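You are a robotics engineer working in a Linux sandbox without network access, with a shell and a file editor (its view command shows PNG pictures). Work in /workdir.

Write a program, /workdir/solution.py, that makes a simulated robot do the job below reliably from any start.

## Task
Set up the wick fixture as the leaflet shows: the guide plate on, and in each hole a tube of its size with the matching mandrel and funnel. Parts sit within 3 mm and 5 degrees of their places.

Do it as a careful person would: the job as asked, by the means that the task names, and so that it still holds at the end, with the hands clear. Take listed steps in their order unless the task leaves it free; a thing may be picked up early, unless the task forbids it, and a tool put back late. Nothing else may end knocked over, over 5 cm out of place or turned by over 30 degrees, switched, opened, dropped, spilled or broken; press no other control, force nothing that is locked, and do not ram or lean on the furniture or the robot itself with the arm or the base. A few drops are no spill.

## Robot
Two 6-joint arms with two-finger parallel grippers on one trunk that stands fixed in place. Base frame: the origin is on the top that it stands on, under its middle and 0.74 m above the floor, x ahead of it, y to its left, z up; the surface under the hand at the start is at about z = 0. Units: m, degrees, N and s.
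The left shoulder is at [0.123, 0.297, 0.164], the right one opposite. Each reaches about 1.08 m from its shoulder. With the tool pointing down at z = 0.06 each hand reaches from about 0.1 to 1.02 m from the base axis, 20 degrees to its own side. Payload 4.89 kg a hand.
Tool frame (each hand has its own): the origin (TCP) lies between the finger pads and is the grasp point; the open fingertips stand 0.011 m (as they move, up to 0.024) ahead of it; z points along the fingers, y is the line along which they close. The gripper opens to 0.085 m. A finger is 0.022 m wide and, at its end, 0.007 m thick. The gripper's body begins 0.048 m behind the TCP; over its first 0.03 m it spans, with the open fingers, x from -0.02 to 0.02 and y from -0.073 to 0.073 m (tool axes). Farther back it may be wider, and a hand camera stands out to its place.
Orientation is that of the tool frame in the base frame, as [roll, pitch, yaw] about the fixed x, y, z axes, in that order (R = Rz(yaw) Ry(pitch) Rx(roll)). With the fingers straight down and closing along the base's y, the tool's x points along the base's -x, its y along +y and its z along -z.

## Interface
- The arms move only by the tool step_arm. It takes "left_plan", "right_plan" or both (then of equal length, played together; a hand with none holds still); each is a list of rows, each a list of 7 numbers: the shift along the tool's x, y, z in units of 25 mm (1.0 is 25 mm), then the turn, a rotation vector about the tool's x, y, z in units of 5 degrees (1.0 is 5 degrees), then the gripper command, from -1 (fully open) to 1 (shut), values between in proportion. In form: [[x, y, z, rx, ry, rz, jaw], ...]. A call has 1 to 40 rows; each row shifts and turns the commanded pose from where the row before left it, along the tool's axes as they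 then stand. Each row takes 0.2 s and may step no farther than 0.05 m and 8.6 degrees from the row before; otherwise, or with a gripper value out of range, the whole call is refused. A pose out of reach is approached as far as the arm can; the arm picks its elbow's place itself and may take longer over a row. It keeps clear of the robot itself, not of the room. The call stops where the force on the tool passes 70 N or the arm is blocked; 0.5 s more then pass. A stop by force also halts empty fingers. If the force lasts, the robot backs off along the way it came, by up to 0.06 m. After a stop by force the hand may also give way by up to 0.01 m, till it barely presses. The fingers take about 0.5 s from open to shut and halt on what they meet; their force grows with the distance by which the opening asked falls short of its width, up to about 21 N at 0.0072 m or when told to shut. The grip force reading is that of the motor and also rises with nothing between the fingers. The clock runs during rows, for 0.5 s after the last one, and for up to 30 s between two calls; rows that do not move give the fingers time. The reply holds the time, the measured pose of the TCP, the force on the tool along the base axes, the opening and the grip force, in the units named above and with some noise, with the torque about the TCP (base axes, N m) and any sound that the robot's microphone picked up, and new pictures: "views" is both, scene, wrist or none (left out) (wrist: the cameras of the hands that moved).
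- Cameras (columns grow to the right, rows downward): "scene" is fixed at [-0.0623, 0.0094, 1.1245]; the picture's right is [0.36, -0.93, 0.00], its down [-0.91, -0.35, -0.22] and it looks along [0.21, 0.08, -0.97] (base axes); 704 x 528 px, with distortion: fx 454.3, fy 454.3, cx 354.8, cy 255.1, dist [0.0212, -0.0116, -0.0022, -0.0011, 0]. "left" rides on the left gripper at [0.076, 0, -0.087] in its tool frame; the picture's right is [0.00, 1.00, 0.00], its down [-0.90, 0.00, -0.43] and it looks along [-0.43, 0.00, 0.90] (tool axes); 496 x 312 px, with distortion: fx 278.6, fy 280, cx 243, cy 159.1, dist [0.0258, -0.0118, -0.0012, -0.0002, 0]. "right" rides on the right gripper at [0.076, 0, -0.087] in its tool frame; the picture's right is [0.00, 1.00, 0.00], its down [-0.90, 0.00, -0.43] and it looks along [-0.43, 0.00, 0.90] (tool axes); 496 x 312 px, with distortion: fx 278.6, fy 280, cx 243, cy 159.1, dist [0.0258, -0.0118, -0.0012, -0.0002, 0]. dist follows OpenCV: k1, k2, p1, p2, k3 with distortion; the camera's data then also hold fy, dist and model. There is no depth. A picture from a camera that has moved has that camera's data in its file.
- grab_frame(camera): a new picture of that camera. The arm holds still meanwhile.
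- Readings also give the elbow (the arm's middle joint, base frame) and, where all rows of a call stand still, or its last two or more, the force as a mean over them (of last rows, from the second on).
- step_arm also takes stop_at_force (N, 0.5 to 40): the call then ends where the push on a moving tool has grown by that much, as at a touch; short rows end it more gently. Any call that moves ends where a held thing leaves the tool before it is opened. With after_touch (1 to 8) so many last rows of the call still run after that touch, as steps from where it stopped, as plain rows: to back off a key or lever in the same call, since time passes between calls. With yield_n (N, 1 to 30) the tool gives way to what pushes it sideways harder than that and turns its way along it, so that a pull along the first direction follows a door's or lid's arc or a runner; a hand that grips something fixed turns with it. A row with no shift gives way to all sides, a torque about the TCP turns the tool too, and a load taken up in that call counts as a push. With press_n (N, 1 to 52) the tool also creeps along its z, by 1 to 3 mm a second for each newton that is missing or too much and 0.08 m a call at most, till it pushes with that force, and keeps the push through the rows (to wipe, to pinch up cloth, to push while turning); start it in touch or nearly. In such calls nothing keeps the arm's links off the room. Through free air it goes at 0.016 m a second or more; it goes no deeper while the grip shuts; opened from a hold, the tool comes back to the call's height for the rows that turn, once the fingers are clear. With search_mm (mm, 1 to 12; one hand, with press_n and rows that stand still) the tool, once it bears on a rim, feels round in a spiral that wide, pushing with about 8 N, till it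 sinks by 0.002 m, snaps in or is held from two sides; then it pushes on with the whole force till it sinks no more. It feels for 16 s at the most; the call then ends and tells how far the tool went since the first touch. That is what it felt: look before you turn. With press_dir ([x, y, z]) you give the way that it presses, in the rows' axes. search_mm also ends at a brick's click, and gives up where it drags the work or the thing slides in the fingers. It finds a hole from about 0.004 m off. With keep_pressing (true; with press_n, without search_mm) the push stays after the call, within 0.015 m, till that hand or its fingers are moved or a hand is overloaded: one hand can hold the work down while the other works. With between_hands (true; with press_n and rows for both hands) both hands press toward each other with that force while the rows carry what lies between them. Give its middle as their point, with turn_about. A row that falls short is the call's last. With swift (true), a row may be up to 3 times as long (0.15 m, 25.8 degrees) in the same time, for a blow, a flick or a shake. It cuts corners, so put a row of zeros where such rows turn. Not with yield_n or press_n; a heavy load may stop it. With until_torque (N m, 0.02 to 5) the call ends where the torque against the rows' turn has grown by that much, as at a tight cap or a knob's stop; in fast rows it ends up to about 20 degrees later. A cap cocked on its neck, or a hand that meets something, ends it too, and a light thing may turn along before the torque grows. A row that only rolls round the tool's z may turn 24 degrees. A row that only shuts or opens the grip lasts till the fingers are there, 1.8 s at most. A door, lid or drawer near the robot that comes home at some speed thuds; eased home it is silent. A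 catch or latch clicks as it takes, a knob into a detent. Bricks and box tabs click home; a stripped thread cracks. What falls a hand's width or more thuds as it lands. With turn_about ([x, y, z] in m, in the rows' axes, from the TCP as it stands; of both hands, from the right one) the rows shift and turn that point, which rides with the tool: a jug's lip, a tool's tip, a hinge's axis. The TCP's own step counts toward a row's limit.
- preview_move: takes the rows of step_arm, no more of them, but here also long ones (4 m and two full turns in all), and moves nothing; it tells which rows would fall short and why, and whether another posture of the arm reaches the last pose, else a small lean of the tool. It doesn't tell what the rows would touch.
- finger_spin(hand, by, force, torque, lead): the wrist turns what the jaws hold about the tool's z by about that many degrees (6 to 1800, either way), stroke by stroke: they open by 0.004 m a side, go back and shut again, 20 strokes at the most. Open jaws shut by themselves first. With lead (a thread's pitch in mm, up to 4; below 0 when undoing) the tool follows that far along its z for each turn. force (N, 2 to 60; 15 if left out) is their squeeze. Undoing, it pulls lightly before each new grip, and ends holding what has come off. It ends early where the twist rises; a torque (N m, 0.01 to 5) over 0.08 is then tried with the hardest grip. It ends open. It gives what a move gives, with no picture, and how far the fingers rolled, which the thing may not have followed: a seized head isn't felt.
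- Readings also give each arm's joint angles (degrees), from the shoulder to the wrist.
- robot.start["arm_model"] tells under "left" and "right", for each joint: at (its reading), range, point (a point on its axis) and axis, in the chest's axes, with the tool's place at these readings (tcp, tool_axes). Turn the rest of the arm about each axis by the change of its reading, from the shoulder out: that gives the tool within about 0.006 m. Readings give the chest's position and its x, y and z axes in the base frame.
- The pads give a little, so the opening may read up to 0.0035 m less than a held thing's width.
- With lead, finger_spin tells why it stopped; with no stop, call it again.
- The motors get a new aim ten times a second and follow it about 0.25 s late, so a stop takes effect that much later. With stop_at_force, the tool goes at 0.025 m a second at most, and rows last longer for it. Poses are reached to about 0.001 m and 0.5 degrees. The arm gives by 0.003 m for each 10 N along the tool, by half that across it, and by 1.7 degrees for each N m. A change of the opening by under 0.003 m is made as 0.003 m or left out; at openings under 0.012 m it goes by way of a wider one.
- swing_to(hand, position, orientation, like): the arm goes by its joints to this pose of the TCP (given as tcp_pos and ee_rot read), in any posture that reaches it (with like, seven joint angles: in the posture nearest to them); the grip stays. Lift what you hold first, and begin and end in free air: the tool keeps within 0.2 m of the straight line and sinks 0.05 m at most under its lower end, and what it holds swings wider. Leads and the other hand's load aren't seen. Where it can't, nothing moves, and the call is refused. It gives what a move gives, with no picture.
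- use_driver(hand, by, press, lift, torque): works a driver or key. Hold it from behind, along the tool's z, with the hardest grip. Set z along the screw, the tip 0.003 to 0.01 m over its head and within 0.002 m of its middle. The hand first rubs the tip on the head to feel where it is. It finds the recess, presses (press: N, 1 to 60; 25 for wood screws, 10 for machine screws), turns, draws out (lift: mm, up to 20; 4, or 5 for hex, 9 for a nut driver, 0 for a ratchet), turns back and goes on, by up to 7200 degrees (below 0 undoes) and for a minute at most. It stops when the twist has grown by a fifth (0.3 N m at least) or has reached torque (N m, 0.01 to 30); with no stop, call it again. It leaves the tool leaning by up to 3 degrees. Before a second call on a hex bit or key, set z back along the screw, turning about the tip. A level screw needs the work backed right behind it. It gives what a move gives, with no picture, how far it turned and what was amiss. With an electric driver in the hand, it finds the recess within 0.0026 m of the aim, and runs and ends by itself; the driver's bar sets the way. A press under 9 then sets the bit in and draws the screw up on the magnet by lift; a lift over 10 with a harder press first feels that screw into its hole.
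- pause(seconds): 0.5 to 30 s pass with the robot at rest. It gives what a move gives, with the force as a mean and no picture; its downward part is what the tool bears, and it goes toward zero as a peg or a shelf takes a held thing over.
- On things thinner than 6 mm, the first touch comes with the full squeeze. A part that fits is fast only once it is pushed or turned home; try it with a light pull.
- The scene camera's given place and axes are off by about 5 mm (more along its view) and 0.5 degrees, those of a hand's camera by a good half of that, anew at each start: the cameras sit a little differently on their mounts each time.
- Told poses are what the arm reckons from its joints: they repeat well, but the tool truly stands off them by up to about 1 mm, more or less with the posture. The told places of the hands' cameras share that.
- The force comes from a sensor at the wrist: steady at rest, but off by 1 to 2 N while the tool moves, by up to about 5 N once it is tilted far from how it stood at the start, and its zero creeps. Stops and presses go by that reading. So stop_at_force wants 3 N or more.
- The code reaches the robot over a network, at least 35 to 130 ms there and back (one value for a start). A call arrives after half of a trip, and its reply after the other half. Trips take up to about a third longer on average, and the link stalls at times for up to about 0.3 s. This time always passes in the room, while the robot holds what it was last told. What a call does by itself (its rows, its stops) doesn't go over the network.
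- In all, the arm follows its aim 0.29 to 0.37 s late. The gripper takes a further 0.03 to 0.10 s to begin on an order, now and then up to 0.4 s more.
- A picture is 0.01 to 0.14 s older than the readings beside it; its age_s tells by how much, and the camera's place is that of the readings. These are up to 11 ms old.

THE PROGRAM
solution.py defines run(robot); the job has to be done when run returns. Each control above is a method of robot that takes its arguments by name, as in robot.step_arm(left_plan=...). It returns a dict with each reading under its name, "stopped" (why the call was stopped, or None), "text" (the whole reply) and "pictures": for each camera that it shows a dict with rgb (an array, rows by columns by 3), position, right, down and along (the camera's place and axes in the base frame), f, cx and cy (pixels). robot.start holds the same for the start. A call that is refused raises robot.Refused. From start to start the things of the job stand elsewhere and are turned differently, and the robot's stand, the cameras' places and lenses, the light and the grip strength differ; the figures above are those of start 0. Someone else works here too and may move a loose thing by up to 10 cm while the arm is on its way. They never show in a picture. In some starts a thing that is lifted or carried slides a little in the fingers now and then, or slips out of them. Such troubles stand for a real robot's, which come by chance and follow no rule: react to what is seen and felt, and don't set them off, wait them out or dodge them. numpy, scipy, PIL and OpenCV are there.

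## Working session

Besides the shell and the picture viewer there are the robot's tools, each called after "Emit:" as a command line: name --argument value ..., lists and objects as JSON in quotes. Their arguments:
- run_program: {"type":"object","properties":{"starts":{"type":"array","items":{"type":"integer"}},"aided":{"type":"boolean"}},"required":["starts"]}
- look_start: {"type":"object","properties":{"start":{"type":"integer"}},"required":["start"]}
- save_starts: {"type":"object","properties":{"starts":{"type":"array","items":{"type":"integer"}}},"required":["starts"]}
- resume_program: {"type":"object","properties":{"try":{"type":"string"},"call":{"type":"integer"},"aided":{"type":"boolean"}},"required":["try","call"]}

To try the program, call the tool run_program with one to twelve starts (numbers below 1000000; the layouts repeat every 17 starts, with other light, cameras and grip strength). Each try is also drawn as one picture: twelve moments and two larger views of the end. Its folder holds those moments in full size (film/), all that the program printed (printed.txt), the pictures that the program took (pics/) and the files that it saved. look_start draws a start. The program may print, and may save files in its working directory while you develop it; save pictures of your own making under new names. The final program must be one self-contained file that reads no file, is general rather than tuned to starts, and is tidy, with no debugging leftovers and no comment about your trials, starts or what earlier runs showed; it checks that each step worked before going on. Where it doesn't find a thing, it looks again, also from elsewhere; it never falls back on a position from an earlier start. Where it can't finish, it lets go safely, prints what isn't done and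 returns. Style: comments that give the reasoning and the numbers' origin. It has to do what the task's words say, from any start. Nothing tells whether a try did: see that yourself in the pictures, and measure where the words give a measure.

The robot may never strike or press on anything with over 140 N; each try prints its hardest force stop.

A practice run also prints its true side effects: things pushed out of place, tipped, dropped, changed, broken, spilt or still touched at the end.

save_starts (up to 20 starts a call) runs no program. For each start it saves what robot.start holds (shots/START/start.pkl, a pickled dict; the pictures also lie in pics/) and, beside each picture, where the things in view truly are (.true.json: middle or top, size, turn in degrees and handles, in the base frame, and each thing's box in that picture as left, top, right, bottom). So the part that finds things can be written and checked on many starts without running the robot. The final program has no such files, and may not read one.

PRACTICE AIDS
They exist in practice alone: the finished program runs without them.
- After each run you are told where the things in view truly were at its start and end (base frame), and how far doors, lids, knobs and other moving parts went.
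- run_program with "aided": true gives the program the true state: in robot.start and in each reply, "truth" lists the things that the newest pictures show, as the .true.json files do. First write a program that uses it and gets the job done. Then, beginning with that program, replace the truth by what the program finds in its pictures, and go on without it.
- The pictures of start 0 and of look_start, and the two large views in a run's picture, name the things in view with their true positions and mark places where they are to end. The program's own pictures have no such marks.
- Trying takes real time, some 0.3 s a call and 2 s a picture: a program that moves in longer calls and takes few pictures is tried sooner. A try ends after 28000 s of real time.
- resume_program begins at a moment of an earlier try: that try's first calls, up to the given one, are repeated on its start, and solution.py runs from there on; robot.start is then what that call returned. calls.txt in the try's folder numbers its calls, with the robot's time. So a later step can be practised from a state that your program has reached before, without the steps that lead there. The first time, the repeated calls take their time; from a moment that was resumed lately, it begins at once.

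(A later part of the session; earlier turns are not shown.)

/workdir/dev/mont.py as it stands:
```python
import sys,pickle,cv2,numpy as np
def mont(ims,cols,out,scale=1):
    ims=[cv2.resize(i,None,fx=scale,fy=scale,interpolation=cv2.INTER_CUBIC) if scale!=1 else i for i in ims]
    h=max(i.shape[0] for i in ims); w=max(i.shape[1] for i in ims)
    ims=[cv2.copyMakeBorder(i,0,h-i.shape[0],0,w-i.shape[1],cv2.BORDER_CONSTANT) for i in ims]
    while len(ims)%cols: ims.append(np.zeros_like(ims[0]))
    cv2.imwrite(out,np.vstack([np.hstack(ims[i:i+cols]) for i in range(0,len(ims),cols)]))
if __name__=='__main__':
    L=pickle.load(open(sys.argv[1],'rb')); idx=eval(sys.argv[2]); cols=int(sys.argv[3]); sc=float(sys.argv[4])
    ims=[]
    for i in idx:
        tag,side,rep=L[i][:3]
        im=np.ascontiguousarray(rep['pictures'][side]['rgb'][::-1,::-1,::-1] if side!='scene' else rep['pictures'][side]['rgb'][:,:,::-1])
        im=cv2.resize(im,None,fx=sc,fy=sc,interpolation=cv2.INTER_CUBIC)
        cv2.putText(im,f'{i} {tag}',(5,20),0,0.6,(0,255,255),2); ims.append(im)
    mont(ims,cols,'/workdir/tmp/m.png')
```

```bash
cd /workdir/dev; cat p5_place.py p6_sight.py
```

```text
# ---------------------------------------------------------------- what is known of the table

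@dataclass(eq=False)
class Part:
    kind: str
    wide: bool              # None for a rod till the fingers have measured it
    pose: np.ndarray
    seat: int = None        # which of SEATS it has been put in; the plate counts as in seat 0
    held: np.ndarray = None                         # its pose in the tool frame while it is gripped
    tried: list = field(default_factory=list)       # the plans made for it so far

    @property
    def shape(self):
        return PLATE if self.kind == "plate" else SHAPES[self.kind, self.wide is not False]

    @property
    def width(self):
        return PLATE_SIZE[1] if self.kind == "plate" else 2 * self.shape.radius

    @property
    def middle(self):
        return apply(self.pose, (0, 0, 0 if self.kind == "plate" else self.shape.length / 2))

    @property
    def is_rod(self):
        return self.kind in ("tube", "mandrel")

    @property
    def fallen(self):
        return self.kind != "plate" and lean(self.pose) > 10

    @property
    def opening(self):
        """The fingers' opening on the way to it and back: less room to spare where it may lie in a corner."""
        return self.width + 2 * (0.005 if self.fallen else 0.009)

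    def __str__(self):
        return {True: "wide ", False: "narrow ", None: ""}[self.wide] + self.kind

    def solid(self):
        if self.kind == "plate":
            return bar_solid(self.pose, PLATE_SIZE)
        return cylinder(*apply(self.pose, [(0, 0, 0), (0, 0, self.shape.length)]), self.shape.radius)

    def balls(self, pose):
        """Rows of x, y, z, radius that fill the part at this pose."""
        if self.kind == "plate":
            centres = list(itertools.product(np.linspace(-0.115, 0.115, 20), (-0.012, 0, 0.012), [-0.005]))
            radii = np.full(len(centres), 0.0065)
        else:
            radius, length = self.shape.radius, self.shape.length
            heights = np.linspace(radius, length - radius, int(length / radius))
            centres, radii = heights[:, None] * UP, np.full(len(heights), 1.1 * radius)
        return np.column_stack([apply(pose, centres), radii])


def leaflet_solids(leaflet):
    """The sheet in strips, each as thick as the stand behind it, and the stand's foot."""
    strip = SHEET_HEIGHT / 6
    sheet = [Solid(leaflet @ frame(pitch=SHEET_LEAN) @ frame((0.025, 0, (row + 0.5) * strip + 2 * MM)),
                   (0.027, SHEET_WIDTH / 2, strip / 2)) for row in range(6)]
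    return sheet + [Solid(leaflet @ frame((0.6 * STAND_DEPTH, 0, 0.04)), (0.4 * STAND_DEPTH, SHEET_WIDTH / 2, 0.04))]


def rack_holes(rack):
    return [rack @ frame((seat, 0, RACK_FLOOR - RACK_SIZE[2])) for seat in SEATS]


def copper(views, rack):
    """How much redder than blue the rods in a rack look."""
    points = np.vstack([apply(hole, np.linspace(0.05, 0.10, 12)[:, None] * UP) for hole in rack_holes(rack)])
    colours = []
    for view in views:
        _, index, shown = view.shows(apply(inverse(view.camera), points))
        colours.append(view.image[index][shown])
    red, green, blue = np.vstack(colours).T
    return float(np.mean((red - blue) / (red + green + blue + 40)))


PARKED = (0.44, 0.50, 0.36, 0, 0)
# Where the left hand takes its survey pictures (x, y, z, yaw, pitch); the right one mirrors it.
# All are above the leaflet.  The second round sees what the arms and the leaflet hide in the first.
ROUNDS = (((0.38, 0.52, 0.36, 0, 35), (0.50, 0.45, 0.36, 0, 20), (0.44, 0.12, 0.36, 0, 10), (0.32, 0.14, 0.36, 0, 35)),
          ((0.30, 0.58, 0.36, -20, 35), (0.56, 0.52, 0.36, 0, 15), (0.58, 0.30, 0.36, 0, 15),
           (0.30, 0.28, 0.34, -70, 10), (0.20, 0.14, 0.33, -20, 30), (0.34, -0.04, 0.33, 0, 30)))


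class Workplace:
    """The two hands, and the things that they have to find and keep clear of."""

    def __init__(self, robot):
        self.hands = [Hand(robot, side) for side in ("left", "right")]
        self.troubles = Setback, robot.Refused
        self.leaflet = self.block = None
        self.racks, self.parts, self.first_views = [], [], []

    def room(self, without=()):
        """Everything on the table as solids; what has not been found yet may be anywhere."""
        # The table is 1.2 m wide with the fixture in its middle, and furniture stands 0.2 m off its end.
        middle, half = (0.0, 0.68) if self.block is None else (self.block[1, 3], 0.77)
        solids = [Solid(frame((0.9, middle + side * (half + 0.5), 0)), (0.65, 0.5, 0.55)) for side in (-1, 1)]
        if self.leaflet is None:
            return solids + [Solid(frame((0.80, 0, 0)), (0.45, 1.0, 0.27))]
        # It ends some 0.16 m behind the stand's middle; things as tall as the leaflet stand beyond.
        solids += leaflet_solids(self.leaflet) + [Solid(shifted(frame(self.leaflet[:3, 3]), (0.78, 0, 0)), (0.50, 1.5, 0.27))]
        if not self.parts:
            return solids       # till the parts are found, the hands stay above the tallest of them
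        solids += [bar_solid(self.block, BLOCK_SIZE)] + [bar_solid(rack, RACK_SIZE) for rack in self.racks]
        solids += [cylinder(*apply(self.block, [(post, 0, 0), (post, 0, PIN_TOP - BLOCK_SIZE[2])]), 0.006) for post in POSTS]
        return solids + [part.solid() for part in self.parts if part not in without]

    def other(self, hand):
        return self.hands[1 - self.hands.index(hand)]

    def station(self, hand, station):
        x, y, z, yaw, pitch = station
        return tool((x, y * hand.arm.inward, z), yaw * hand.arm.inward, pitch)

    def gap(self, hand, poses, opening, without=(), load=None):
        """For each pose, the least gap to anything while the other arm is parked."""
        other = self.other(hand)
        robot = MAST + other.arm.solids(self.station(other, PARKED), FULLY_OPEN)
        room_gap, robot_gap = hand.arm.gaps(np.asarray(poses), opening, self.room(without), robot, load)
        return np.minimum(room_gap, robot_gap)

    def go(self, hand, pose, without=(), load=None):
        """Bring a hand to a pose by a clear way."""
        other = self.other(hand)
        room, robot = self.room(without), MAST + other.arm.solids(other.pose, other.opening)
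        # The robot has the last word on how near it may come to itself; if it objects, keep farther off.
        for slack in (0.0, 0.025, 0.05):
            way = route(hand.coordinates(hand.aim), hand.coordinates(pose),
                        lambda poses: hand.arm.gaps(poses, hand.opening, room, robot, load) - np.array([[0], [slack]]))
            if way is not None and hand.can_follow(way):
                return hand.follow(way)
            dbg("   no way", hand.side, slack, way is None)  #D
        raise NoWay(f"the {hand.side} arm finds no clear way")

    def park(self, hand):
        pose = self.station(hand, PARKED)
        if np.linalg.norm((hand.aim - pose)[:3]) > 0.02:
            self.go(hand, pose)

    def call(self, hand):
        """Give the table to this hand."""
        self.park(self.other(hand))

    def look(self, hand, without=()):
        """A picture in which whatever stands in front of other things is marked, save these parts."""
        view, other = hand.look(), self.other(hand)
        # Of its own arm, a camera can see the links from the base to the forearm.
        view.hide_solids(MAST[:4] + hand.arm.solids(hand.pose, hand.opening, 0.01)[:5]
                         + other.arm.solids(other.pose, other.opening, 0.01)[:-1])
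        view.hide_hand(other.pose, other.opening)
        if self.leaflet is not None:
            view.hide_solids(leaflet_solids(self.leaflet))
        for part in self.parts:
            if part not in without and part.kind != "plate":
                balls = part.balls(part.pose)
                view.hide_balls(balls[:, :3], balls[:, 3])
        return view

    def look_at(self, hand, target, pitches, without=(), earlier=(), dislike=lambda sights: 0, drop=0.0,
                distances=(0.21, 0.25, 0.30)):
        """A picture of a point from the best free place; none if there is no such place.

        It is taken from another side than the earlier ones.  dislike rates lines of sight, and
        the other hand keeps room to go down by drop.
        """
        choices = np.array(list(itertools.product(range(-180, 180, 10), pitches, distances)))
        poses = tools(np.column_stack([np.zeros((len(choices), 3)), choices[:, :2], np.zeros(len(choices))]))
        cameras = poses @ hand.mount.told
        sights = cameras[:, :3, 2]
        poses[:, :3, 3] = target - cameras[:, :3, 3] - choices[:, 2:] * sights
        # With the wrist near the arm's own axis, the elbow swings far for a small move.
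        wrists = np.linalg.norm((poses[:, :3, 3] - Arm.REACH_BACK * poses[:, :3, 2] - hand.arm.base)[:, :2], axis=1)
        costs = dislike(sights) + 20 * choices[:, 2] + 0.05 * np.abs(choices[:, 1] - pitches[0]) + 30 * np.maximum(0.25 - wrists, 0)
        for view in earlier:
            costs[sights @ view.camera[:3, 2] > np.cos(np.radians(28))] = np.inf
        other = self.other(hand)
        robot = MAST + [solid for depth in (0, drop) for solid in other.arm.solids(shifted(other.pose, -depth * UP), other.opening)]
        costs[np.min(hand.arm.gaps(poses, FULLY_OPEN, self.room(), robot), axis=0) < 1.5 * ROOM_MARGIN] = np.inf
        for index in np.argsort(costs)[:min(np.isfinite(costs).sum(), 12):4]:
            with suppress(NoWay):
                self.go(hand, poses[index])
                if hand.asked_opening < FULLY_OPEN:
                    hand.grip(FULLY_OPEN)
                return [self.look(hand, without)]
        return []

    def look_round(self, hand, stations, without=()):
        self.call(hand)
        views = []
        for station in stations:
            with suppress(NoWay):
                self.go(hand, self.station(hand, station))
                views.append(self.look(hand, without))
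        return views

    def survey(self):
        """Find everything, and learn how both cameras sit."""
        for hand in self.hands:
            if hand.aim[2, 3] < PARKED[2]:
                hand.line_to(shifted(hand.aim, (PARKED[2] - hand.aim[2, 3]) * UP))
        # The hand that is farther out on its own side parks first.
        hands = sorted(self.hands, key=lambda hand: hand.aim[1, 3] * hand.arm.inward)
        views = []
        for stations in ROUNDS:
            for hand in hands:
                views += self.look_round(hand, stations)
            try:
                if self.block is None:
                    self.find_fixture(views, hands[::-1])
                return self.find_parts(views)
            except Setback as setback:
                dbg("survey setback", setback)  #D
                failure = setback
        raise failure

    def find_fixture(self, views, hands):
        leaflet, share = find_leaflet(views)
        dbg("leaflet", leaflet, share)  #D
        if share < 0.25:
            raise Setback("the leaflet was not found")
        self.leaflet = leaflet
        for view in views:
            view.hide_solids(leaflet_solids(leaflet))
        block, score = find_bars(views, BLOCK, 6)[0]
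        dbg("block", block, score)  #D
        if score < 0.4:
            raise Setback("the fixture was not found")
        for hand in hands:
            hand.block = self.calibrate(hand, block)
        self.block = hands[0].block

    def calibrate(self, hand, block):
        """Turning and tilting the hand over the block tells the camera's own error from the block's place."""
        self.call(hand)
        side = hand.arm.inward
        poses = np.array([tool(block[:3, 3], side * yaw, pitch) @ frame((0, 0, -ahead)) for yaw, pitch, ahead
                          in ((0, 35, 0.19), (50, 0, 0.15), (0, -20, 0.20), (-40, 0, 0.26), (-110, 0, 0.15), (-40, 0, 0.14))])
        views = []
        for pose in poses[self.gap(hand, poses, FULLY_OPEN) > ROBOT_MARGIN]:
            with suppress(NoWay):
                self.go(hand, pose)
                views.append(self.look(hand))
        if len(views) < 3:
            raise Setback(f"the {hand.side} hand cannot look at the fixture")
        block, _ = best_match(views, BLOCK, around(block, x=(0.008, 0.002), y=(0.008, 0.002), yaw=(2, 1)), blur=3)
        block, support = calibrate(views, block)
        dbg("calibrated", hand.side, len(views), block, support, hand.mount.fix)  #D
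        if support < 0.6:
            raise Setback("the fixture does not look as it should")
        return block

    def find_parts(self, views):
        # Long straight edges abound, so a rack is known by the rods that stand in it.
        stem = SHAPES["tube", False].sunk(RACK_SIZE[2])
        racks = [(np.mean([best_match(views, stem, around(hole, x=(0.003, 0.001), y=(0.003, 0.001)), blur=1.0)[1]
                           for hole in rack_holes(rack)]), rack) for rack, _ in find_bars(views, RACK, 24)[:6]]
        racks = sorted(racks, key=lambda pair: -pair[0])
        dbg("racks", np.array([r[0] for r in racks]), *[r[1] for r in racks[:2]], [copper(views, r[1]) for r in racks[:2]])  #D
        if len(racks) < 2 or racks[1][0] < 0.3:
            raise Setback("the racks were not found")
        racks = sorted((rack for _, rack in racks[:2]), key=lambda rack: -copper(views, rack))
        parts = [Part(kind, None, hole) for kind, rack in zip(("tube", "mandrel"), racks) for hole in rack_holes(rack)]
        for view in views:
            view.hide_solids([bar_solid(self.block, BLOCK_SIZE)] + [bar_solid(rack, RACK_SIZE) for rack in racks])
        plates = [match for match in find_bars(views, PLATE, 16) if np.linalg.norm((match[0] - self.block)[:2, 3]) > 0.04]
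        dbg("plate", plates[0][0], [round(s, 2) for _, s in plates[:3]])  #D
        if not plates or plates[0][1] < 0.45:
            raise Setback("the guide plate was not found")
        parts.append(Part("plate", None, plates[0][0]))
        for wide in (True, False):
            for place, strength in funnel_candidates(views, wide, 2):
                dbg("funnel", wide, place, strength)  #D
                if strength < 0.15:
                    raise Setback("a funnel was not found")
                parts.append(Part("funnel", wide, frame((*place, 0))))
        self.racks, self.parts, self.first_views = racks, parts, views


# ------------------------------------------------------------------------ seeing where a part is

SEEN = 0.33             # least score of a part that is there; a true fit scores 0.45 to 0.9


@dataclass
class Kind:
    """How a kind of part is held and where it ends."""
    grip_depth: float       # how far below its top the fingertips go
    seated: float           # height of its origin in the finished fixture
    entry: float            # height of its origin when it just touches what it goes into or onto
    push: float             # N that end a careful descent; the reading wanders by 2 N
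    slack: float = 0.0045   # how far from its seat's height it counts as home; a catch holds it 8 mm or more above
    seen: float = SEEN      # least score in its seat


# In the leaflet's order.  A mandrel can only catch on its tube's rim, and little of it shows when home.
KINDS = {"plate": Kind(0.0075, PLATE_TOP, PIN_TOP + PLATE_SIZE[2], 6.0),
         "tube": Kind(0.027, 0.008, PLATE_TOP, 5.0),
         "mandrel": Kind(0.022, 0.0205, 0.118, 4.0, slack=0.010, seen=0.23),
         "funnel": Kind(0.015, 0.108, 0.1455, 4.0)}
FROM_THE_SIDE, FROM_ABOVE = (-40, -30, -20), (15, 30, 0, -15)       # pitches of a hand that looks


class Sight(Workplace):
    """Measures parts on the table, in the fingers and in the fixture, and finds lost ones."""

    def in_seat(self, kind, seat=0):
        return next((part for part in self.parts if part.kind == kind and part.seat == seat), None)

    def free_seat(self, part):
        if part.kind == "plate":
            return 0
        return next((seat for seat, wide in enumerate(SEAT_IS_WIDE)
                     if part.wide in (wide, None) and not self.in_seat(part.kind, seat)), None)

    def goal(self, block, part, seat):
        along = 0 if part.kind == "plate" else SEATS[seat]
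        return block @ frame((along, 0, KINDS[part.kind].seated - BLOCK_SIZE[2]))

    def locate(self, views, part):
        """Fit a part that rests about where it was last seen; tells how well the pictures bear it out."""
        level = frame(part.middle, heading(part.pose[:2, 0]))
        if part.is_rod and not part.fallen:
            # From above, a thin rod cannot be told to a millimetre; the hole that it stands in can.
            rack = min(self.racks, key=lambda rack: np.linalg.norm((rack - part.pose)[:2, 3]))
            if np.abs(inverse(rack) @ part.pose)[0, 3] > RACK_SIZE[0] / 2:
                return 1.0      # it stands in the fixture, where examine() has just measured it
            rack, _ = best_match(views, RACK, around(rack, x=(0.004, 0.001), y=(0.004, 0.001), yaw=(1, 1)))
            rack, support = fit(views, RACK, rack, (2, 2, 0.1, 0.05, 0.05, 1))
            part.pose = min(rack_holes(rack), key=lambda hole: np.linalg.norm((hole - part.pose)[:2, 3]))
        else:
            turn = 0 if part.kind == "funnel" else 2
            grid = around(part.pose, level, x=(0.010, 0.001), y=(0.010, 0.001), yaw=(turn, 1))
            pose, _ = best_match(views, part.shape, grid, stay=0.03)
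            part.pose, support = fit(views, part.shape, pose, (3, 3, 0.1, 0.05, 0.05, 2), level)
        dbg("  located", part, part.pose, support, truth_of(part))  #D
        return support

    def watch(self, hand, part, seat):
        """The other hand's pictures of a part in this hand over its seat, from two sides."""
        def dislike(sights):
            # Best is a look along the jaws' line, about which the part can swing, and not along the row of seats.
            level = unit(sights * (1, 1, 0))
            return 10 * (1 - np.abs(level @ hand.aim[:3, 1])) + 30 * np.maximum(np.abs(level @ self.block[:3, 0]) - 0.88, 0)

        views = []
        for _ in range(2):
            views += self.look_at(self.other(hand), shifted(part.pose, 0.02 * UP)[:3, 3], FROM_THE_SIDE,
                                  [part, self.in_seat("tube", seat)], views, dislike, part.pose[2, 3] - KINDS[part.kind].seated)
        return views

    def in_hand(self, hand, views, part):
        """Where a part now sits in the fingers, and its score.

        It can slide and swing between the pads, but not across them.
        """
        pads = hand.pose @ frame((0, 0, fingertip(hand.opening) - PAD))
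        spread = (1.5, 0.7, 1, 0.5, 1, 0.5)
        near = dict(x=(0.002, 0.0005), z=(0.003, 0.001), pitch=(1.5, 0.5))
        stayed = settle(views, part.shape, around(part.pose, pads, **near), spread, pads)
        far, _ = best_match(views, part.shape, around(part.pose, pads, x=(0.008, 0.002), z=(0.012, 0.003), pitch=(30, 1)), stay=0.1)
        slid = settle(views, part.shape, around(far, pads, **near), spread, pads)
        # Reflections in the metal can pass for a slide, so one has to fit clearly better.
        pose, score = slid if slid[1] > stayed[1] + 0.03 else stayed
        dbg("  in hand", inverse(pads) @ pose @ inverse(part.pose) @ pads, stayed[1], slid[1], "opening", hand.opening, len(views), truth_of(part, pose))  #D
        return pose, score

    def sight_seat(self, hand, views, part, seat):
        """The part's goal as these pictures show it, from the thing that it goes into or onto."""
        goal = self.goal(hand.block, part, seat)
        if part.kind == "plate":
            return goal         # the block is fixed, and each arm has measured it
        if part.kind == "tube":
            pose, support = fit(views, PLATE, self.in_seat("plate").pose, (1, 1, 0.1, 0.05, 0.05, 0.3))
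            if support < 0.35:
                raise Setback("the plate is not seen on its posts")
            goal[:2, 3] = apply(pose, (SEATS[seat], 0, 0))[:2]
        else:
            tube = self.in_seat("tube", seat)
            shape = self.outside_seat(tube)
            pose, _ = best_match(views, shape, around(self.goal(hand.block, tube, seat), x=(0.002, 0.0005), y=(0.002, 0.0005)))
            pose, support = fit(views, shape, pose, (1, 1, 0.1, 0.3, 0.3, 0.05), pose @ frame(shape.length * UP), (2, 1.5, 1.5))
            goal[:2, 3] = apply(pose, shape.length * UP)[:2]
        dbg("  seat", goal, support, (goal - self.goal(hand.block, part, seat))[:2, 3] * 1000)  #D
        # The play in the holes is about a millimetre, so the block alone does where the view is poor.
        return goal if support > 0.5 else self.goal(hand.block, part, seat)

    def outside_seat(self, part):
        """What shows of a part that is home."""
        kind = KINDS[part.kind]
        return part.shape.sunk(kind.entry - kind.seated) if part.is_rod else part.shape

    def at_seat(self, views, part, goal):
        """The pose and score of a part that is home or has caught a little above."""
        grid = around(shifted(goal, 0.006 * UP), x=(0.002, 0.001), y=(0.002, 0.001), z=(0.009, 0.001))
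        pose, _ = best_match(views, self.outside_seat(part), grid, blur=1.0)
        return settle(views, self.outside_seat(part), [pose], (0.7, 0.7, 1, 0.5, 0.5, 0.5))

    def is_home(self, part, goal, pose, score):
        error = inverse(goal) @ pose
        dbg("check", part, error, score, truth_of(part, pose))  #D
        kind = KINDS[part.kind]
        return (score > kind.seen and np.linalg.norm(error[:2, 3]) < 3 * MM and abs(error[2, 3]) < kind.slack
                and lean(error) < (1.5 if part.kind == "plate" else 4))

    # -- finding a part again

    def resting_pose(self, views, part, guess):
        """The pose and score of a part near a guess, in whichever way it has come to rest."""
        shape = part.shape
        if part.kind == "plate":
            grid = around(guess, x=(0.010, 0.002), y=(0.010, 0.002), yaw=(3, 1))
            return settle(views, shape, grid, (3, 3, 0.1, 0.05, 0.05, 2))
        if part.kind == "funnel":
            level = frame(apply(guess, shape.length / 2 * UP))
            ways = [frame((*level[:2, 3], 0)), frame((*level[:2, 3], shape.length), pitch=180)]
            ways += [lying(shape, level[:2, 3], yaw) for yaw in range(0, 360, 15)]
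            return max((settle(views, shape, around(way, level, x=(0.014, 0.002), y=(0.014, 0.002)), (2, 2, 0.1, 0.05, 0.05, 8), level)
                        for way in ways), key=lambda match: match[1])
        if lean(guess) > 10:
            return match_fallen_rod(views, shape, guess)
        grid = around(guess, x=(0.002, 0.001), y=(0.002, 0.001), pitch=(2, 1), roll=(2, 1))
        return guess, best_match(views, shape.sunk(RACK_SIZE[2]), grid, blur=1.0)[1]

    def examine(self, part, guess, seat=None):
        """Look closely from three sides whether a part is about there, or in that seat, and how."""
        part.pose = guess
        target = part.middle + (0.03 * UP if part.is_rod and not part.fallen else 0)
        for hand in sorted(self.hands, key=lambda hand: -target[1] * hand.arm.inward):
            self.call(hand)
            views = []
            for _ in range(3):
                # Only views across a fallen rod tell how high it lies.
                views += self.look_at(hand, target, FROM_ABOVE if seat is None else FROM_THE_SIDE + (0,), [part], views,
                                      lambda sights: 10 * part.fallen * np.abs(sights @ guess[:3, 2]))
            if len(views) > 1:
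                break
        else:
            return False
        if seat is not None:
            part.pose, score = self.at_seat(views, part, guess)
            part.seat = seat if self.is_home(part, guess, part.pose, score) else None
        else:
            part.pose, score = self.resting_pose(views, part, guess)
            if part.is_rod and part.fallen and score > SEEN:
                # A mandrel's point is 3 mm long, a mere 4 pixels in those pictures.
                for end in apply(part.pose, [(0, 0, 0), part.shape.length * UP]):
                    views += self.look_at(hand, end, FROM_ABOVE, [part], distances=(0.145, 0.17, 0.20))
                part.pose, score = self.resting_pose(views, part, part.pose)
        dbg("examined", part, part.pose, lean(part.pose), score, len(views), truth_of(part))  #D
        return score > SEEN or part.seat is not None

    def guesses(self, views, part):
        """Where pictures from high above suggest a part, best first."""
        for view in views:
            view.hide_solids([bar_solid(self.block, BLOCK_SIZE)] + [bar_solid(rack, RACK_SIZE) for rack in self.racks])
        if part.kind == "plate":
            return [pose for pose, score in find_bars(views, PLATE, 16)[:3] if score > 0.3]
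        if part.kind == "funnel":
            return [frame((*place, 0)) for place, strength in funnel_candidates(views, part.wide, 3) if strength > 0.1]
        holes = [hole for hole in rack_holes(self.racks[part.kind == "mandrel"])
                 if all(np.linalg.norm((hole - other.pose)[:2, 3]) > 0.01 for other in self.parts if other is not part)]
        return find_fallen_rods(views, self.first_views, part.shape)[:3] + holes

    def find_again(self, part, near_seat):
        """Look where a part was to go, where it last rested, and then over the whole table."""
        last, seat = part.pose, self.free_seat(part)
        if near_seat and seat is not None and self.examine(part, self.goal(self.block, part, seat), seat):
            return
        if last[2, 3] < 0.05 and self.examine(part, last):
            return
        views = []
        for stations in ROUNDS:
            for hand in self.hands:
                views += self.look_round(hand, stations, [part])
            if any(self.examine(part, guess) for guess in self.guesses(views, part)):
                return
        part.pose = last
        raise Setback(f"the {part} is not to be found")
```

```bash
cd /workdir/dev; cat devlog.py rec.py sm.py lg.py rp.py; ls; ls ../runs | tail -30
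```

```text
# ======================= development wrapper (not part of the final program) =======================
import pickle as _pickle, time as _time, traceback as _traceback, builtins as _builtins
_LOG = []
_real_run = run
INJECT = None #INJ
_JOB = [None]
_place = Job.place
def _place2(self, part):
    _JOB[0] = self; self.now = part; return _place(self, part)
Job.place = _place2
def _pack(reply):
    if not isinstance(reply, dict): return reply
    out = dict(reply)
    if out.get("pictures"):
        out["pictures"] = {c: {**p, "rgb": cv2.imencode(".png", np.ascontiguousarray(p["rgb"]))[1].tobytes()} for c, p in out["pictures"].items()}
    return out
class _Logged:
    def __init__(self, robot):
        self._robot = robot; self.start = robot.start; self.Refused = robot.Refused; self.t = 0.0; self.pics = 0
        _LOG.append(("start", {}, _pack(robot.start)))
        self._rng = np.random.default_rng(int(abs(robot.start["pictures"]["scene"]["rgb"].sum())) % 100000); self._state = {}; self._drops = 0
    def _inject(self, kw):
        """emulate a slip-out early in a carry"""
        key = "left_plan" if "left_plan" in kw else "right_plan"; rows = kw[key]; side = key[:-5]
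        if rows[-1][6] < 0.99: self._state.pop(side, None); return
        if side not in self._state:
            part = _JOB[0].now
            self._state[side] = "armed" if self._drops < INJECT["max"] and self._rng.random() < INJECT.get(part.kind, 0) / (1 + 5 * (len(part.tried) > INJECT.get('again', 1))) else "no"; return
        if self._state[side] != "armed" or "stop_at_force" in kw or "press_n" in kw or len(rows) < 3: return
        self._state[side] = "no"; self._drops += 1
        k = int(self._rng.integers(0, 5)) + 2 * (_JOB[0].now.kind == 'mandrel'); k = min(k, len(rows) - 2)
        rows = [list(r) for r in rows[:k + 3]]
        for r in rows[k:]: r[6] = 0.0
        self._robot.step_arm(**{key: rows})
        reply = dict(self._robot.step_arm(**{key: [[0, 0, 0, 0, 0, 0, 1]]}))
        reply["stopped"] = "INJECTED: the held thing left the tool"
        _LOG.append(("step_arm", kw, _pack(reply))); dbg("INJECT", k)
        return reply
    def __getattr__(self, name):
        def call(**kw):
            if name == "step_arm" and INJECT:
                reply = self._inject(kw)
                if reply: return reply
            try:
                reply = getattr(self._robot, name)(**kw)
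            except self._robot.Refused as e:
                _LOG.append((name, kw, {"refused": str(e)})); dbg("REFUSED", name, e); raise
            if reply.get("stopped") and not kw.get("stop_at_force"): dbg("STOPPED", reply["stopped"])
            _LOG.append((name, kw, _pack(reply))); self.t = reply.get("time_s", self.t)
            return reply
        return call
_R = [None]
_OUT = open("debug.txt", "w")
def dbg(*a):
    print(f"[{len(_LOG) - 1} t{_R[0].t:.0f}]", *[_fmt(x) for x in a], file=_OUT, flush=True)
import warnings as _w; _w.filterwarnings('ignore', 'Gimbal')
def _fmt(x):
    if isinstance(x, np.ndarray) and x.shape == (4, 4):
        return str(np.round(x[:3, 3] * 1000, 1).tolist()).replace(" ", "") + str(np.round(Rotation.from_matrix(x[:3, :3]).as_euler("xyz", degrees=True)[::-1], 1).tolist()).replace(" ", "")
    if isinstance(x, np.ndarray): return str(np.round(x.astype(float), 4).tolist()).replace(" ", "")
    if isinstance(x, (float, np.floating)): return f"{x:.4g}"
    return x
def truth_of(part, pose=None):
    """nearest true thing of that kind in the newest reply that has any (aided runs only)"""
    for _, _, r in _LOG[::-1]:
        if r.get("truth") is not None:
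            T = [t for t in r["truth"] if (" " + part.kind) in t["name"]]
            if not T: return "T-"
            last = [r for _, _, r in _LOG if "left_tcp_pos" in r][-1]
            c = apply(part.pose if pose is None else pose, (0, 0, -0.005 if part.kind == "plate" else part.shape.length / 2))
            t = min(T, key=lambda t: np.linalg.norm(t["centre"] - c))
            return f"T[{t['name'].split()[0]} {np.round((c - t['centre']) * 1000, 1).tolist()} tilt {t['tilt']} yaw {t['yaw']}]".replace(", ", ",")
    return ""
def run(robot):
    _R[0] = _Logged(robot); t0 = _time.process_time()
    try:
        _real_run(_R[0])
    except Exception:
        dbg(_traceback.format_exc()); print("CRASH", _traceback.format_exc().splitlines()[-1])
    finally:
        _pickle.dump(_LOG, open("log.pkl", "wb"))
        print("calls", len(_LOG), "pics", sum(l[0] == "grab_frame" for l in _LOG), "sim", _R[0].t, "cpu", round(_time.process_time() - t0))
import sys,re,glob
# the story of each recovery, compactly
for d in sys.argv[1:]:
  for f in sorted(glob.glob(f'/workdir/runs/{d}*/debug.txt')):
    print('==',f.split('/')[-2]); on=False; line=''
    for l in open(f):
        m=re.match(r'\[(\d+) t(\d+)\]\s+(\S+)\s*(.*)',l)
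        if not m:
            if 'Error' in l or 'File' in l: print(l.strip()[:200])
            continue
        i,t,k,r=m.groups(); T=re.search(r'T\[(\w+) (\[.*?\]) tilt (\d+)',r); tt=f'{re.sub(r"\.\d","",T[2])}t{T[3]}' if T else ''
        if k=='SETBACK':
            why=r.split(' T[')[0].split(' T-')[0]
            why='INJ '+' '.join(why.split()[:2]) if 'INJECTED' in why else 'SLIP '+why[:14] if 'left the tool' in why else why[-46:]
            if not on: line=f'{i} '
            line+=f' <{why}>'; on=True
        elif not on: continue
        elif k=='examined':
            q=re.search(r'\] (\S+) (\S+) (\d) T',r)
            if q and float(q[2])>0.25: line+=f' X{i} l{float(q[1]):.0f} s{float(q[2]):.2f} {tt}'
            else: line+=' x'
        elif k=='ends' and r.startswith('True'): line+=' e'+re.search(r'\[(.*?)\]',r)[1].replace(' ','').replace('0.','.')
        elif k=='plan' and not line.endswith(('P','S')): line+=' P' if r.endswith('None') else ' S'
        elif k=='roll': line+=f' ROLL{i}'
        elif k=='check' and 'tilt' in r and float(re.search(r'\] (\S+) T',r)[1])>0.3: print(line,f'=> {i} t{T[3]}'); on=False; line=''
    if line: print(line,'=> ??')
import sys,re,glob
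# one line per part: prior error, in-hand result, feels
for d in sys.argv[1:]:
  for f in sorted(glob.glob(f'/workdir/runs/{d}*/debug.txt')):
    print('==',f.split('/')[-2]); line=''
    for l in open(f):
        m=re.match(r'\[(\d+) t(\d+)\]\s+(\S+)\s*(.*)',l)
        if not m: 
            if 'Error' in l or 'Setback' in l: print(l.strip()[:200])
            continue
        i,t,k,r=m.groups(); T=re.search(r'T\[(\w+) (\[.*?\]) tilt (\d+)',r)
        tt=f'{T[2]}t{T[3]}' if T else ''
        if k=='plan' and not line: q=re.search(r'(plate|tube|mandrel|funnel) (l|r)',r); line=f'{i} {q[1][:3]} {q[2]}'
        elif k=='rocked': line+=' r'+r.split()[0]
        elif k=='located': line+=' L'+re.search(r'\] (\S+)',r)[1][1:4]
        elif k=='closed': line+=f' C{tt}'
        elif k=='in': q=r.split(); line+=f' H{i} p{q[1].split(",")[-2]} s{q[2][1:4]}/{q[3][1:4]} {tt}'
        elif k=='feel': line+=f' f{float(r.split()[1]):.0f}'
        elif k=='check': q=re.search(r'(\[.*?\])\[.*?\] (\S+)',r); print(line,f'K{q[1]}{q[2][1:4]}',tt); line=''
        elif k in('SETBACK','no','now','survey','examined','fallen','INJECT','REFUSED'): print((line+'\n' if line else '')+'   ',i,k,r[:170]); line=''
import pickle,cv2,numpy as np,glob
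def load(path):
    if not path.endswith('.pkl'): path=sorted(glob.glob(f'/workdir/runs/{path}*/log.pkl'))[-1]
    L=pickle.load(open(path,'rb'))
    for n,k,r in L:
        if isinstance(r,dict) and r.get('pictures'):
            for p in r['pictures'].values(): p['rgb']=cv2.imdecode(np.frombuffer(p['rgb'],np.uint8),1)
    return L
def pics(L):
    out=[]; last=L[0][2]
    for i,(n,k,r) in enumerate(L):
        if n=='grab_frame': out.append((i,k['camera'],r['pictures'][k['camera']],last))
        elif 'left_tcp_pos' in r: last=r
    return out
if __name__=='__main__':
    import sys
    from mont import mont
    P=pics(load(sys.argv[1])); sel=eval(sys.argv[2]); sc=float(sys.argv[4]); ims=[]
    for i,s,p,_ in P:
        if i in sel:
            im=np.ascontiguousarray(p['rgb'][::-1,::-1,::-1]) if s!='scene' else np.ascontiguousarray(p['rgb'][:,:,::-1])
            im=cv2.resize(im,None,fx=sc,fy=sc,interpolation=cv2.INTER_CUBIC if sc>1 else cv2.INTER_AREA); cv2.putText(im,f'{i} {s}',(5,15),0,0.5,(0,255,255),1); ims.append(im)
    mont(ims,int(sys.argv[3]),'/workdir/tmp/m.png')
# offline tools: replay a log through the current code
import glob,sys,time,lg,warnings; warnings.filterwarnings('ignore','Gimbal')
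for f in sorted(glob.glob('/workdir/dev/p[0-9]_*.py')): exec(compile(open(f).read(),f,'exec'))
exec(open('/workdir/dev/draw.py').read())
from mont import mont
_src=open('/workdir/dev/devlog.py').read(); exec(_src[_src.index('def _fmt'):_src.index('def run(')])
_LOG=[]; QUIET=[False]
def dbg(*a):
    if not QUIET[0]: print(f'[{len(_LOG)-1}]',*[_fmt(x) for x in a])
class End(Exception): pass
class Replay:
    class Refused(Exception): pass
    def __init__(s,L,stop=10**9): s.L=L; s.start=L[0][2]; _LOG[:]=L[:1]; s.stop=stop
    def __getattr__(s,name):
        def call(**kw):
            if name=='preview_move' and s.L[len(_LOG)][0]!=name: return {'text':''}
            while name!='preview_move' and s.L[len(_LOG)][0]=='preview_move': _LOG.append(s.L[len(_LOG)])
            i=len(_LOG)
            if i>=min(len(s.L),s.stop+1) or s.L[i][0]!=name: raise End(f'{i} {name}')
            _LOG.append(s.L[i]); return s.L[i][2]
        return call
def rp(r,s):
    a,b,c=r[s+'_ee_rot']; return frame(r[s+'_tcp_pos'],c,b,a)
def ctx(name):
    """job after the survey (cached), and the log"""
    import pickle,os
    L=lg.load(name); job=Job(Replay(L)); c=f'/workdir/tmp/ctx_{name}.pkl'
    if os.path.exists(c):
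        fx,bl,job.leaflet,job.block,job.racks,pp=pickle.load(open(c,'rb')); job.parts=[Part(*p) for p in pp]
        for h,f,b in zip(job.hands,fx,bl): h.mount.fix=f; h.block=b
    else:
        QUIET[0]=True; job.survey(); QUIET[0]=False
        pickle.dump(([h.mount.fix for h in job.hands],[h.block for h in job.hands],job.leaflet,job.block,job.racks,[(p.kind,p.wide,p.pose) for p in job.parts]),open(c,'wb'))
    return job,L
def view_at(job,L,i):
    side=L[i][1]['camera']; h=job.hands[side=='right']; last=[r for _,_,r in L[:i] if 'left_tcp_pos' in r][-1]
    for k in job.hands: k._read(last)
    _LOG[:]=L[:i+1]
    v=View(L[i][2]['pictures'][side],h.mount,h.opening); v.hand=h; o=job.other(h); v.hide_hand(o.pose,o.opening); return v
def true_pose(L,i,kind,near):
    T=[t for t in L[i][2]['truth'] if ' '+kind in t['name']]; t=min(T,key=lambda t:np.linalg.norm(np.array(t['centre'])-near)); return t
G,R_,Y=(0,255,0),(0,0,255),(0,255,255)
base.py
build.sh
devlog.py
draw.py
drops.py
ex1.py
ex2.py
ex3.py
ex4.py
ex5.py
ex6.py
ex7.py
ex8.py
feas.py
fitcol.py
fitcol2.py
geo.py
layouts.py
lg.py
mont.py
old_p6_job.py.txt
old_p6_v1.txt
old_p7_v1.txt
old_p7_v2.txt
p1_model.py
p2_vision.py
p3_hand.py
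p4_search.py
p5_place.py
p6_sight.py
p7_job.py
rec.py
rp.py
slips.py
sm.py
t1.py
t10.py
t11.py
t12.py
t13.py
t14.py
t15.py
t16.py
t2.py
t3.py
t4.py
t5.py
t6.py
t7.py
t8.py
t9.py
018_start50
018_start51
018_start52
018_start53
018_start54
018_start55
018_start56
018_start57
018_start58
019_start56
020_start56
021_start48
021_start56
021_start57
021_start59
021_start60
021_start61
022_start29
022_start30
022_start31
022_start32
023_start33
023_start34
023_start35
023_start36
023_start37
024_start33
024_start34
024_start35
024_start36
```

```bash
cd /workdir/dev; python rec.py 024; grep -n -A12 "no way" ../runs/024_start35/debug.txt | cut -c1-220 | head -60
```

```text
== 024_start33
178  <INJ wide tube> x x e.15,.52 e.52,.18 X239 l90 s0.69 [-1,-0,0]t90 P => 284 t1
300  <INJ narrow tube> X311 l0 s0.80 [-0,-0,-0]t0 P => 343 t0
359  <INJ narrow mandrel> x e.2,.22 e.18,.16 X413 l109 s0.53 [-0,-0,-0]t109 S e.2,.24 e.23,.18 X447 l90 s0.51 [-1,-0,-0]t90 P => 475 t179
521  <INJ wide mandrel> X532 l0 s0.82 [-1,-2,-0]t3 P => 559 t0
576  <INJ wide mandrel> X587 l0 s0.81 [-2,-3,-0]t4 P => 615 t0
662  <INJ wide funnel> x X710 l80 s0.62 [-0,-0,0]t80 ROLL710 <l no hand can take the wide funnel where it is> X730 l80 s0.72 [0,-0,0]t80 ROLL730 <l no hand can take the wide funnel where it is> X752 l80 s0.72 [0,-0,0]t80 ROLL752 <l no hand can take the wide funnel where it is> X773 l80 s0.66 [-0,-0,0]t80 ROLL773 <l no hand can take the wide funnel where it is> X792 l80 s0.72 [0,-0,0]t80 ROLL792 <l no hand can take the wide funnel where it is> X812 l80 s0.63 [-0,-0,0]t80 ROLL812 <l no hand can take the wide funnel where it is> X834 l80 s0.71 [-0,-0,0]t80 ROLL834 <l no hand can take the wide funnel where it is> X855 l80 s0.72 [-0,-0,0]t80 ROLL855 <l no hand can take the wide funnel where it is>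 X875 l80 s0.72 [-0,-0,0]t80 ROLL875 <l no hand can take the wide funnel where it is> P => 914 t0
931  <INJ narrow funnel> x X979 l80 s0.72 [0,-0,0]t78 S X1007 l80 s0.64 [0,0,0]t78 P <narrow funnel the right arm finds no clear way> X1019 l80 s0.64 [0,0,0]t78 P <narrow funnel the right arm finds no clear way> X1031 l80 s0.64 [0,0,0]t78 P <narrow funnel the right arm finds no clear way> X1043 l80 s0.63 [0,0,0]t78 P <narrow funnel the right arm finds no clear way> X1055 l80 s0.64 [0,0,0]t78 P <narrow funnel the right arm finds no clear way> X1067 l80 s0.62 [0,0,0]t78 P <narrow funnel the right arm finds no clear way> X1079 l80 s0.64 [0,0,0]t78 P <narrow funnel the right arm finds no clear way> X1091 l80 s0.62 [0,0,0]t78 P <narrow funnel the right arm finds no clear way> => ??
== 024_start34
84  <INJ plate INJECTED:> X95 l0 s0.76 [-0,-0,0]t0 P => 115 t0
199  <INJ wide tube> x e.4,.62 e.61,.27 X254 l90 s0.75 [-0,-0,0]t90 ROLL254 <INJ wide tube> e.61,.27 e.6,.24 X275 l90 s0.76 [-0,-0,0]t90 ROLL275 <INJ wide tube> e.58,.27 e.59,.27 X296 l90 s0.75 [-0,-0,0]t90 ROLL296 <ube no hand can take the wide tube where it is> e.59,.25 e.6,.24 X318 l90 s0.76 [-0,-0,0]t90 S e.6,.24 e.59,.27 X352 l90 s0.76 [-0,-0,0]t90 P => 387 t0
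404  <INJ narrow tube> x x e.19,.2 e.32,.23 X469 l90 s0.59 [0,-0,0]t90 S e.38,.24 e.35,.26 X500 l90 s0.62 [0,-0,-0]t90 S e.33,.24 e.36,.22 X534 l90 s0.62 [0,-0,0]t90 P => 562 t0
578  <INJ narrow mandrel> x e.0,-.03 e.02,-.01 X635 l102 s0.49 [-29,148,-60]t0 ROLL635 <o hand can take the narrow mandrel where it is> x e-.11,-.13 e-.08,-.05 X666 l90 s0.45 [-28,176,-64]t0 ROLL666 <o hand can take the narrow mandrel where it is> x e-.07,-.13 e-.1,-.07 X697 l90 s0.50 [-29,198,-58]t0 ROLL697 <INJ narrow mandrel> x e-.12,-.1 e-.02,-.06 X726 l90 s0.48 [-29,177,-58]t0 ROLL726 <INJ narrow mandrel> x e-.13,-.11 e-.08,-.06 X755 l90 s0.48 [-29,183,-58]t0 ROLL755 <o hand can take the narrow mandrel where it is> x e-.12,-.13 e-.1,-.07 X786 l90 s0.48 [-28,186,-58]t0 ROLL786 <o hand can take the narrow mandrel where it is> x e-.15,-.2 e-.05,-.07 X817 l90 s0.42 [-27,170,-64]t0 ROLL817 <o hand can take the narrow mandrel where it is> x e-.05,-.08 e-.08,-.06 X848 l90 s0.47 [-28,192,-59]t0 ROLL848 <o hand can take the narrow mandrel where it is> x e-.14,-.11 e-.09,-.08 X879 l95 s0.47 [-28,186,-61]t0 ROLL879 <o hand can take the narrow mandrel where it is> P => 916 t0
== 024_start35
221  <INJ narrow tube> X232 l0 s0.81 [0,1,0]t0 P => 265 t1
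371  <INJ wide mandrel> x x e.35,.28 e.35,.16 X439 l90 s0.62 [-0,1,-0]t90 ROLL439 <INJ wide mandrel> e.53,.3 e.41,.24 X462 l90 s0.69 [-0,1,-0]t90 ROLL462 < no hand can take the wide mandrel where it is> e.43,.33 e.37,.24 X489 l90 s0.55 [-0,0,-0]t90 ROLL489 < no hand can take the wide mandrel where it is> e.47,.28 e.37,.22 X516 l90 s0.59 [-0,0,-0]t90 ROLL516 < no hand can take the wide mandrel where it is> e.52,.33 e.44,.18 X543 l90 s0.68 [-0,1,-0]t90 ROLL543 < no hand can take the wide mandrel where it is> e.47,.27 e.43,.23 X569 l90 s0.70 [0,0,0]t90 ROLL569 < no hand can take the wide mandrel where it is> e.5,.24 e.46,.24 X597 l90 s0.74 [0,0,-0]t90 P => 627 t0
737  <INJ narrow funnel> x X786 l180 s0.84 [-0,1,0]t180 S <narrow funnel the right arm finds no clear way> <narrow funnel the right arm finds no clear way> <narrow funnel the right arm finds no clear way> <narrow funnel the right arm finds no clear way> <narrow funnel the right arm finds no clear way> <narrow funnel the right arm finds no clear way> <narrow funnel the right arm finds no clear way> <narrow funnel the right arm finds no clear way> => ??
== 024_start36
81  <INJ plate INJECTED:> X92 l0 s0.80 [0,1,0]t0 P => 112 t0
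126  <INJ narrow tube> x e.34,.34 e.28,.38 X180 l90 s0.65 [0,0,0]t90 S e.45,.34 e.42,.28 X214 l90 s0.63 [0,0,-0]t90 P => 245 t0
306  <INJ wide tube> x x e.32,.45 e.46,.24 X369 l90 s0.71 [0,1,0]t90 S e.49,.29 e.52,.2 X404 l90 s0.72 [-0,0,0]t90 P => 438 t1
438  <wide tube the wide tube does not look home> => 451 t1
507  <INJ narrow tube> x e.23,.2 e.15,.12 X559 l90 s0.42 [379,-268,-58]t1 ROLL559 <INJ narrow tube> e.18,.16 e.11,.1 X579 l92 s0.41 [374,-259,-51]t1 ROLL579 <INJ narrow tube> e.15,.13 e.06,.02 X600 l92 s0.40 [374,-285,-50]t1 ROLL600 <INJ narrow tube> e.11,.13 e-.01,.07 X621 l90 s0.37 [375,-207,-58]t1 ROLL621 <e no hand can take the narrow tube where it is> e.21,.09 e.0,-.06 X633 l87 s0.44 [374,-194,-48]t1 ROLL633 <INJ narrow tube> e.23,.14 e.26,.16 X650 l90 s0.58 [374,-129,-57]t1 ROLL650 <INJ narrow tube> e.16,.14 e.04,.09 X707 l90 s0.28 [30,44,-58]t0 e.1,.04 e.03,-.04 X721 l100 s0.42 [376,-166,-55]t1 S ROLL725 <e no hand can take the narrow tube where it is> e.11,.04 e-.0,-.08 X736 l90 s0.29 [383,-113,-65]t1 e.16,.13 e.06,.03 X782 l90 s0.31 [27,-40,-57]t2 e.17,.18 e.13,.13 X799 l90 s0.45 [378,-272,-57]t1 ROLL799 <e no hand can take the narrow tube where it is> e.2,.15 e.08,.07 X822 l90 s0.45 [376,-299,-54]t1 ROLL822 <e no hand can take the narrow tube where it is> => ??
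286:[805 t1283]    no way right 0 False
287:[806 t1283]    no way right 0.025 False
288:[807 t1283]    no way right 0.05 False
289:[808 t1283]    no way right 0 False
290:[809 t1283]    no way right 0.025 False
291:[810 t1283]    no way right 0.05 False
292:[811 t1283]    no way right 0 False
293:[812 t1283]    no way right 0.025 False
294:[813 t1283]    no way right 0.05 False
295:[814 t1283]    no way right 0 False
296:[815 t1283]    no way right 0.025 False
297:[816 t1283]    no way right 0.05 False
298:[817 t1283]    no way right 0 False
299:[818 t1283]    no way right 0.025 False
300:[819 t1283]    no way right 0.05 False
301:[820 t1283]    no way right 0 False
302:[821 t1283]    no way right 0.025 False
303:[822 t1283]    no way right 0.05 False
304:[823 t1283]    no way right 0 False
305:[824 t1283]    no way right 0.025 False
306:[825 t1283]    no way right 0.05 False
307:[826 t1283]    no way right 0 False
308:[827 t1283]    no way right 0.025 False
309:[828 t1283]    no way right 0.05 False
310:[829 t1283]    no way right 0 False
311:[830 t1283]    no way right 0.025 False
312:[831 t1283]    no way right 0.05 False
313:[832 t1283]    no way right 0 False
314:[833 t1283]    no way right 0.025 False
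315:[834 t1283]    no way right 0.05 False
316-[834 t1283] SETBACK narrow funnel the right arm finds no clear way T[narrow [-2.5,-3.1,4.4] tilt 78 yaw -146.0]
317:[836 t1289]    no way right 0 False
318:[837 t1289]    no way right 0.025 False
319:[838 t1289]    no way right 0.05 False
320:[839 t1289]    no way right 0 False
321:[840 t1289]    no way right 0.025 False
322:[841 t1289]    no way right 0.05 False
323:[842 t1289]    no way right 0 False
324:[843 t1289]    no way right 0.025 False
325:[844 t1289]    no way right 0.05 False
326:[845 t1289]    no way right 0 False
327:[846 t1289]    no way right 0.025 False
328:[847 t1289]    no way right 0.05 False
329:[848 t1289]    no way right 0 False
330:[849 t1289]    no way right 0.025 False
331:[850 t1289]    no way right 0.05 False
332:[851 t1289]    no way right 0 False
333:[852 t1289]    no way right 0.025 False
334:[853 t1289]    no way right 0.05 False
335:[854 t1289]    no way right 0 False
336:[855 t1289]    no way right 0.025 False
337:[856 t1289]    no way right 0.05 False
338:[857 t1289]    no way right 0 False
339:[858 t1289]    no way right 0.025 False
340:[859 t1289]    no way right 0.05 False
341:[860 t1289]    no way right 0 False
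342:[861 t1289]    no way right 0.025 False
343:[862 t1289]    no way right 0.05 False
344:[863 t1289]    no way right 0 False
345:[864 t1289]    no way right 0.025 False
```

```bash
cd /workdir/dev; grep -n -E "roll out|no way|SETBACK|plan .*funnel" ../runs/024_start33/debug.txt | cut -c1-260 | tail -50
```

```text
276:[862 t1305] SETBACK wide funnel no hand can take the wide funnel where it is T[wide [0.4,0.4,0.7] tilt 80 yaw -15.0]
278:[875 t1326] roll out left 0.007194 [412.2,-142.5,50.4][-167.9,0.0,-180.0] [-0.0352,-0.0075,0.0]
279:[883 t1346] SETBACK wide funnel no hand can take the wide funnel where it is T[wide [-3.8,0.4,-0.3] tilt 85 yaw 7.0]
280:[884 t1349] plan narrow funnel left 5.55 [0.187,0.065,0.0405] [0.0,-0.0,0.0] None
282:[889 t1356] plan narrow funnel left 5.549 [0.1904,0.0641,0.0405] [0.0,-0.0,0.0] None
292:[914 t1385] plan narrow funnel right 7.049 [0.2802,-0.316,0.0426] [0.0,15.0,0.0] None
294:[920 t1398] plan narrow funnel right 7.049 [0.2839,-0.3171,0.0426] [0.0,15.0,0.0] None
300:[931 t1408] SETBACK narrow funnel INJECTED: the held thing left the tool T[narrow [15.7,43.8,4.0] tilt 78 yaw -56.0]
303:[979 t1473] plan narrow funnel right 21.94 [0.2651,-0.3618,0.0254] [67.5341,45.0,-0.0] [270.0,-384.5,10.0][-90.0,80.0,-0.0]
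305:[983 t1479] plan narrow funnel right 21.98 [0.2655,-0.3611,0.0254] [67.6582,45.0,-0.0] [270.0,-384.5,10.0][-90.0,80.0,-0.0]
311:[1007 t1511] plan narrow funnel right 12.01 [0.2702,-0.4175,0.0254] [89.7551,-45.0,0.0] None
312:[1008 t1511]    no way right 0 False
313:[1009 t1511]    no way right 0.025 False
314:[1010 t1511]    no way right 0.05 False
315:[1010 t1511] SETBACK narrow funnel the right arm finds no clear way T[narrow [0.3,0.2,0.7] tilt 78 yaw -33.0]
317:[1019 t1522] plan narrow funnel right 15.61 [0.2703,-0.4158,0.0266] [90.1428,-35.0,0.0] None
318:[1020 t1522]    no way right 0 False
319:[1021 t1522]    no way right 0.025 False
320:[1022 t1522]    no way right 0.05 False
321:[1022 t1522] SETBACK narrow funnel the right arm finds no clear way T[narrow [0.2,0.3,0.7] tilt 78 yaw -33.0]
323:[1031 t1534] plan narrow funnel right 18.58 [0.2702,-0.4175,0.0254] [89.4943,-45.0,0.0] None
324:[1032 t1534]    no way right 0 False
325:[1033 t1534]    no way right 0.025 False
326:[1034 t1534]    no way right 0.05 False
327:[1034 t1534] SETBACK narrow funnel the right arm finds no clear way T[narrow [0.4,0.2,0.7] tilt 78 yaw -33.0]
329:[1043 t1545] plan narrow funnel right 19.48 [0.2702,-0.4188,0.0235] [-90.4571,55.0,0.0] None
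330:[1044 t1545]    no way right 0 False
331:[1045 t1545]    no way right 0.025 False
332:[1046 t1545]    no way right 0.05 False
333:[1046 t1545] SETBACK narrow funnel the right arm finds no clear way T[narrow [0.3,0.3,0.7] tilt 78 yaw -33.0]
335:[1055 t1556] plan narrow funnel right 21.44 [0.2705,-0.4159,0.0266] [90.1115,-35.0,0.0] None
336:[1056 t1556]    no way right 0 False
337:[1057 t1556]    no way right 0.025 False
338:[1058 t1556]    no way right 0.05 False
339:[1058 t1556] SETBACK narrow funnel the right arm finds no clear way T[narrow [0.4,0.1,0.7] tilt 78 yaw -33.0]
341:[1067 t1568] plan narrow funnel right 25.36 [0.2701,-0.4174,0.0254] [89.2074,-45.0,0.0] None
342:[1068 t1568]    no way right 0 False
343:[1069 t1568]    no way right 0.025 False
344:[1070 t1568]    no way right 0.05 False
345:[1070 t1568] SETBACK narrow funnel the right arm finds no clear way T[narrow [0.3,0.3,0.7] tilt 78 yaw -33.0]
347:[1079 t1579] plan narrow funnel right 24.15 [0.2704,-0.4188,0.0235] [-89.978,55.0,-0.0] None
348:[1080 t1579]    no way right 0 False
349:[1081 t1579]    no way right 0.025 False
350:[1082 t1579]    no way right 0.05 False
351:[1082 t1579] SETBACK narrow funnel the right arm finds no clear way T[narrow [0.4,0.3,0.7] tilt 78 yaw -33.0]
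353:[1091 t1590] plan narrow funnel right 29.17 [0.2704,-0.4157,0.0266] [89.3351,-35.0,0.0] None
354:[1092 t1590]    no way right 0 False
355:[1093 t1590]    no way right 0.025 False
356:[1094 t1590]    no way right 0.05 False
357:[1094 t1590] SETBACK narrow funnel the right arm finds no clear way T[narrow [0.5,0.3,0.7] tilt 78 yaw -33.0]
```

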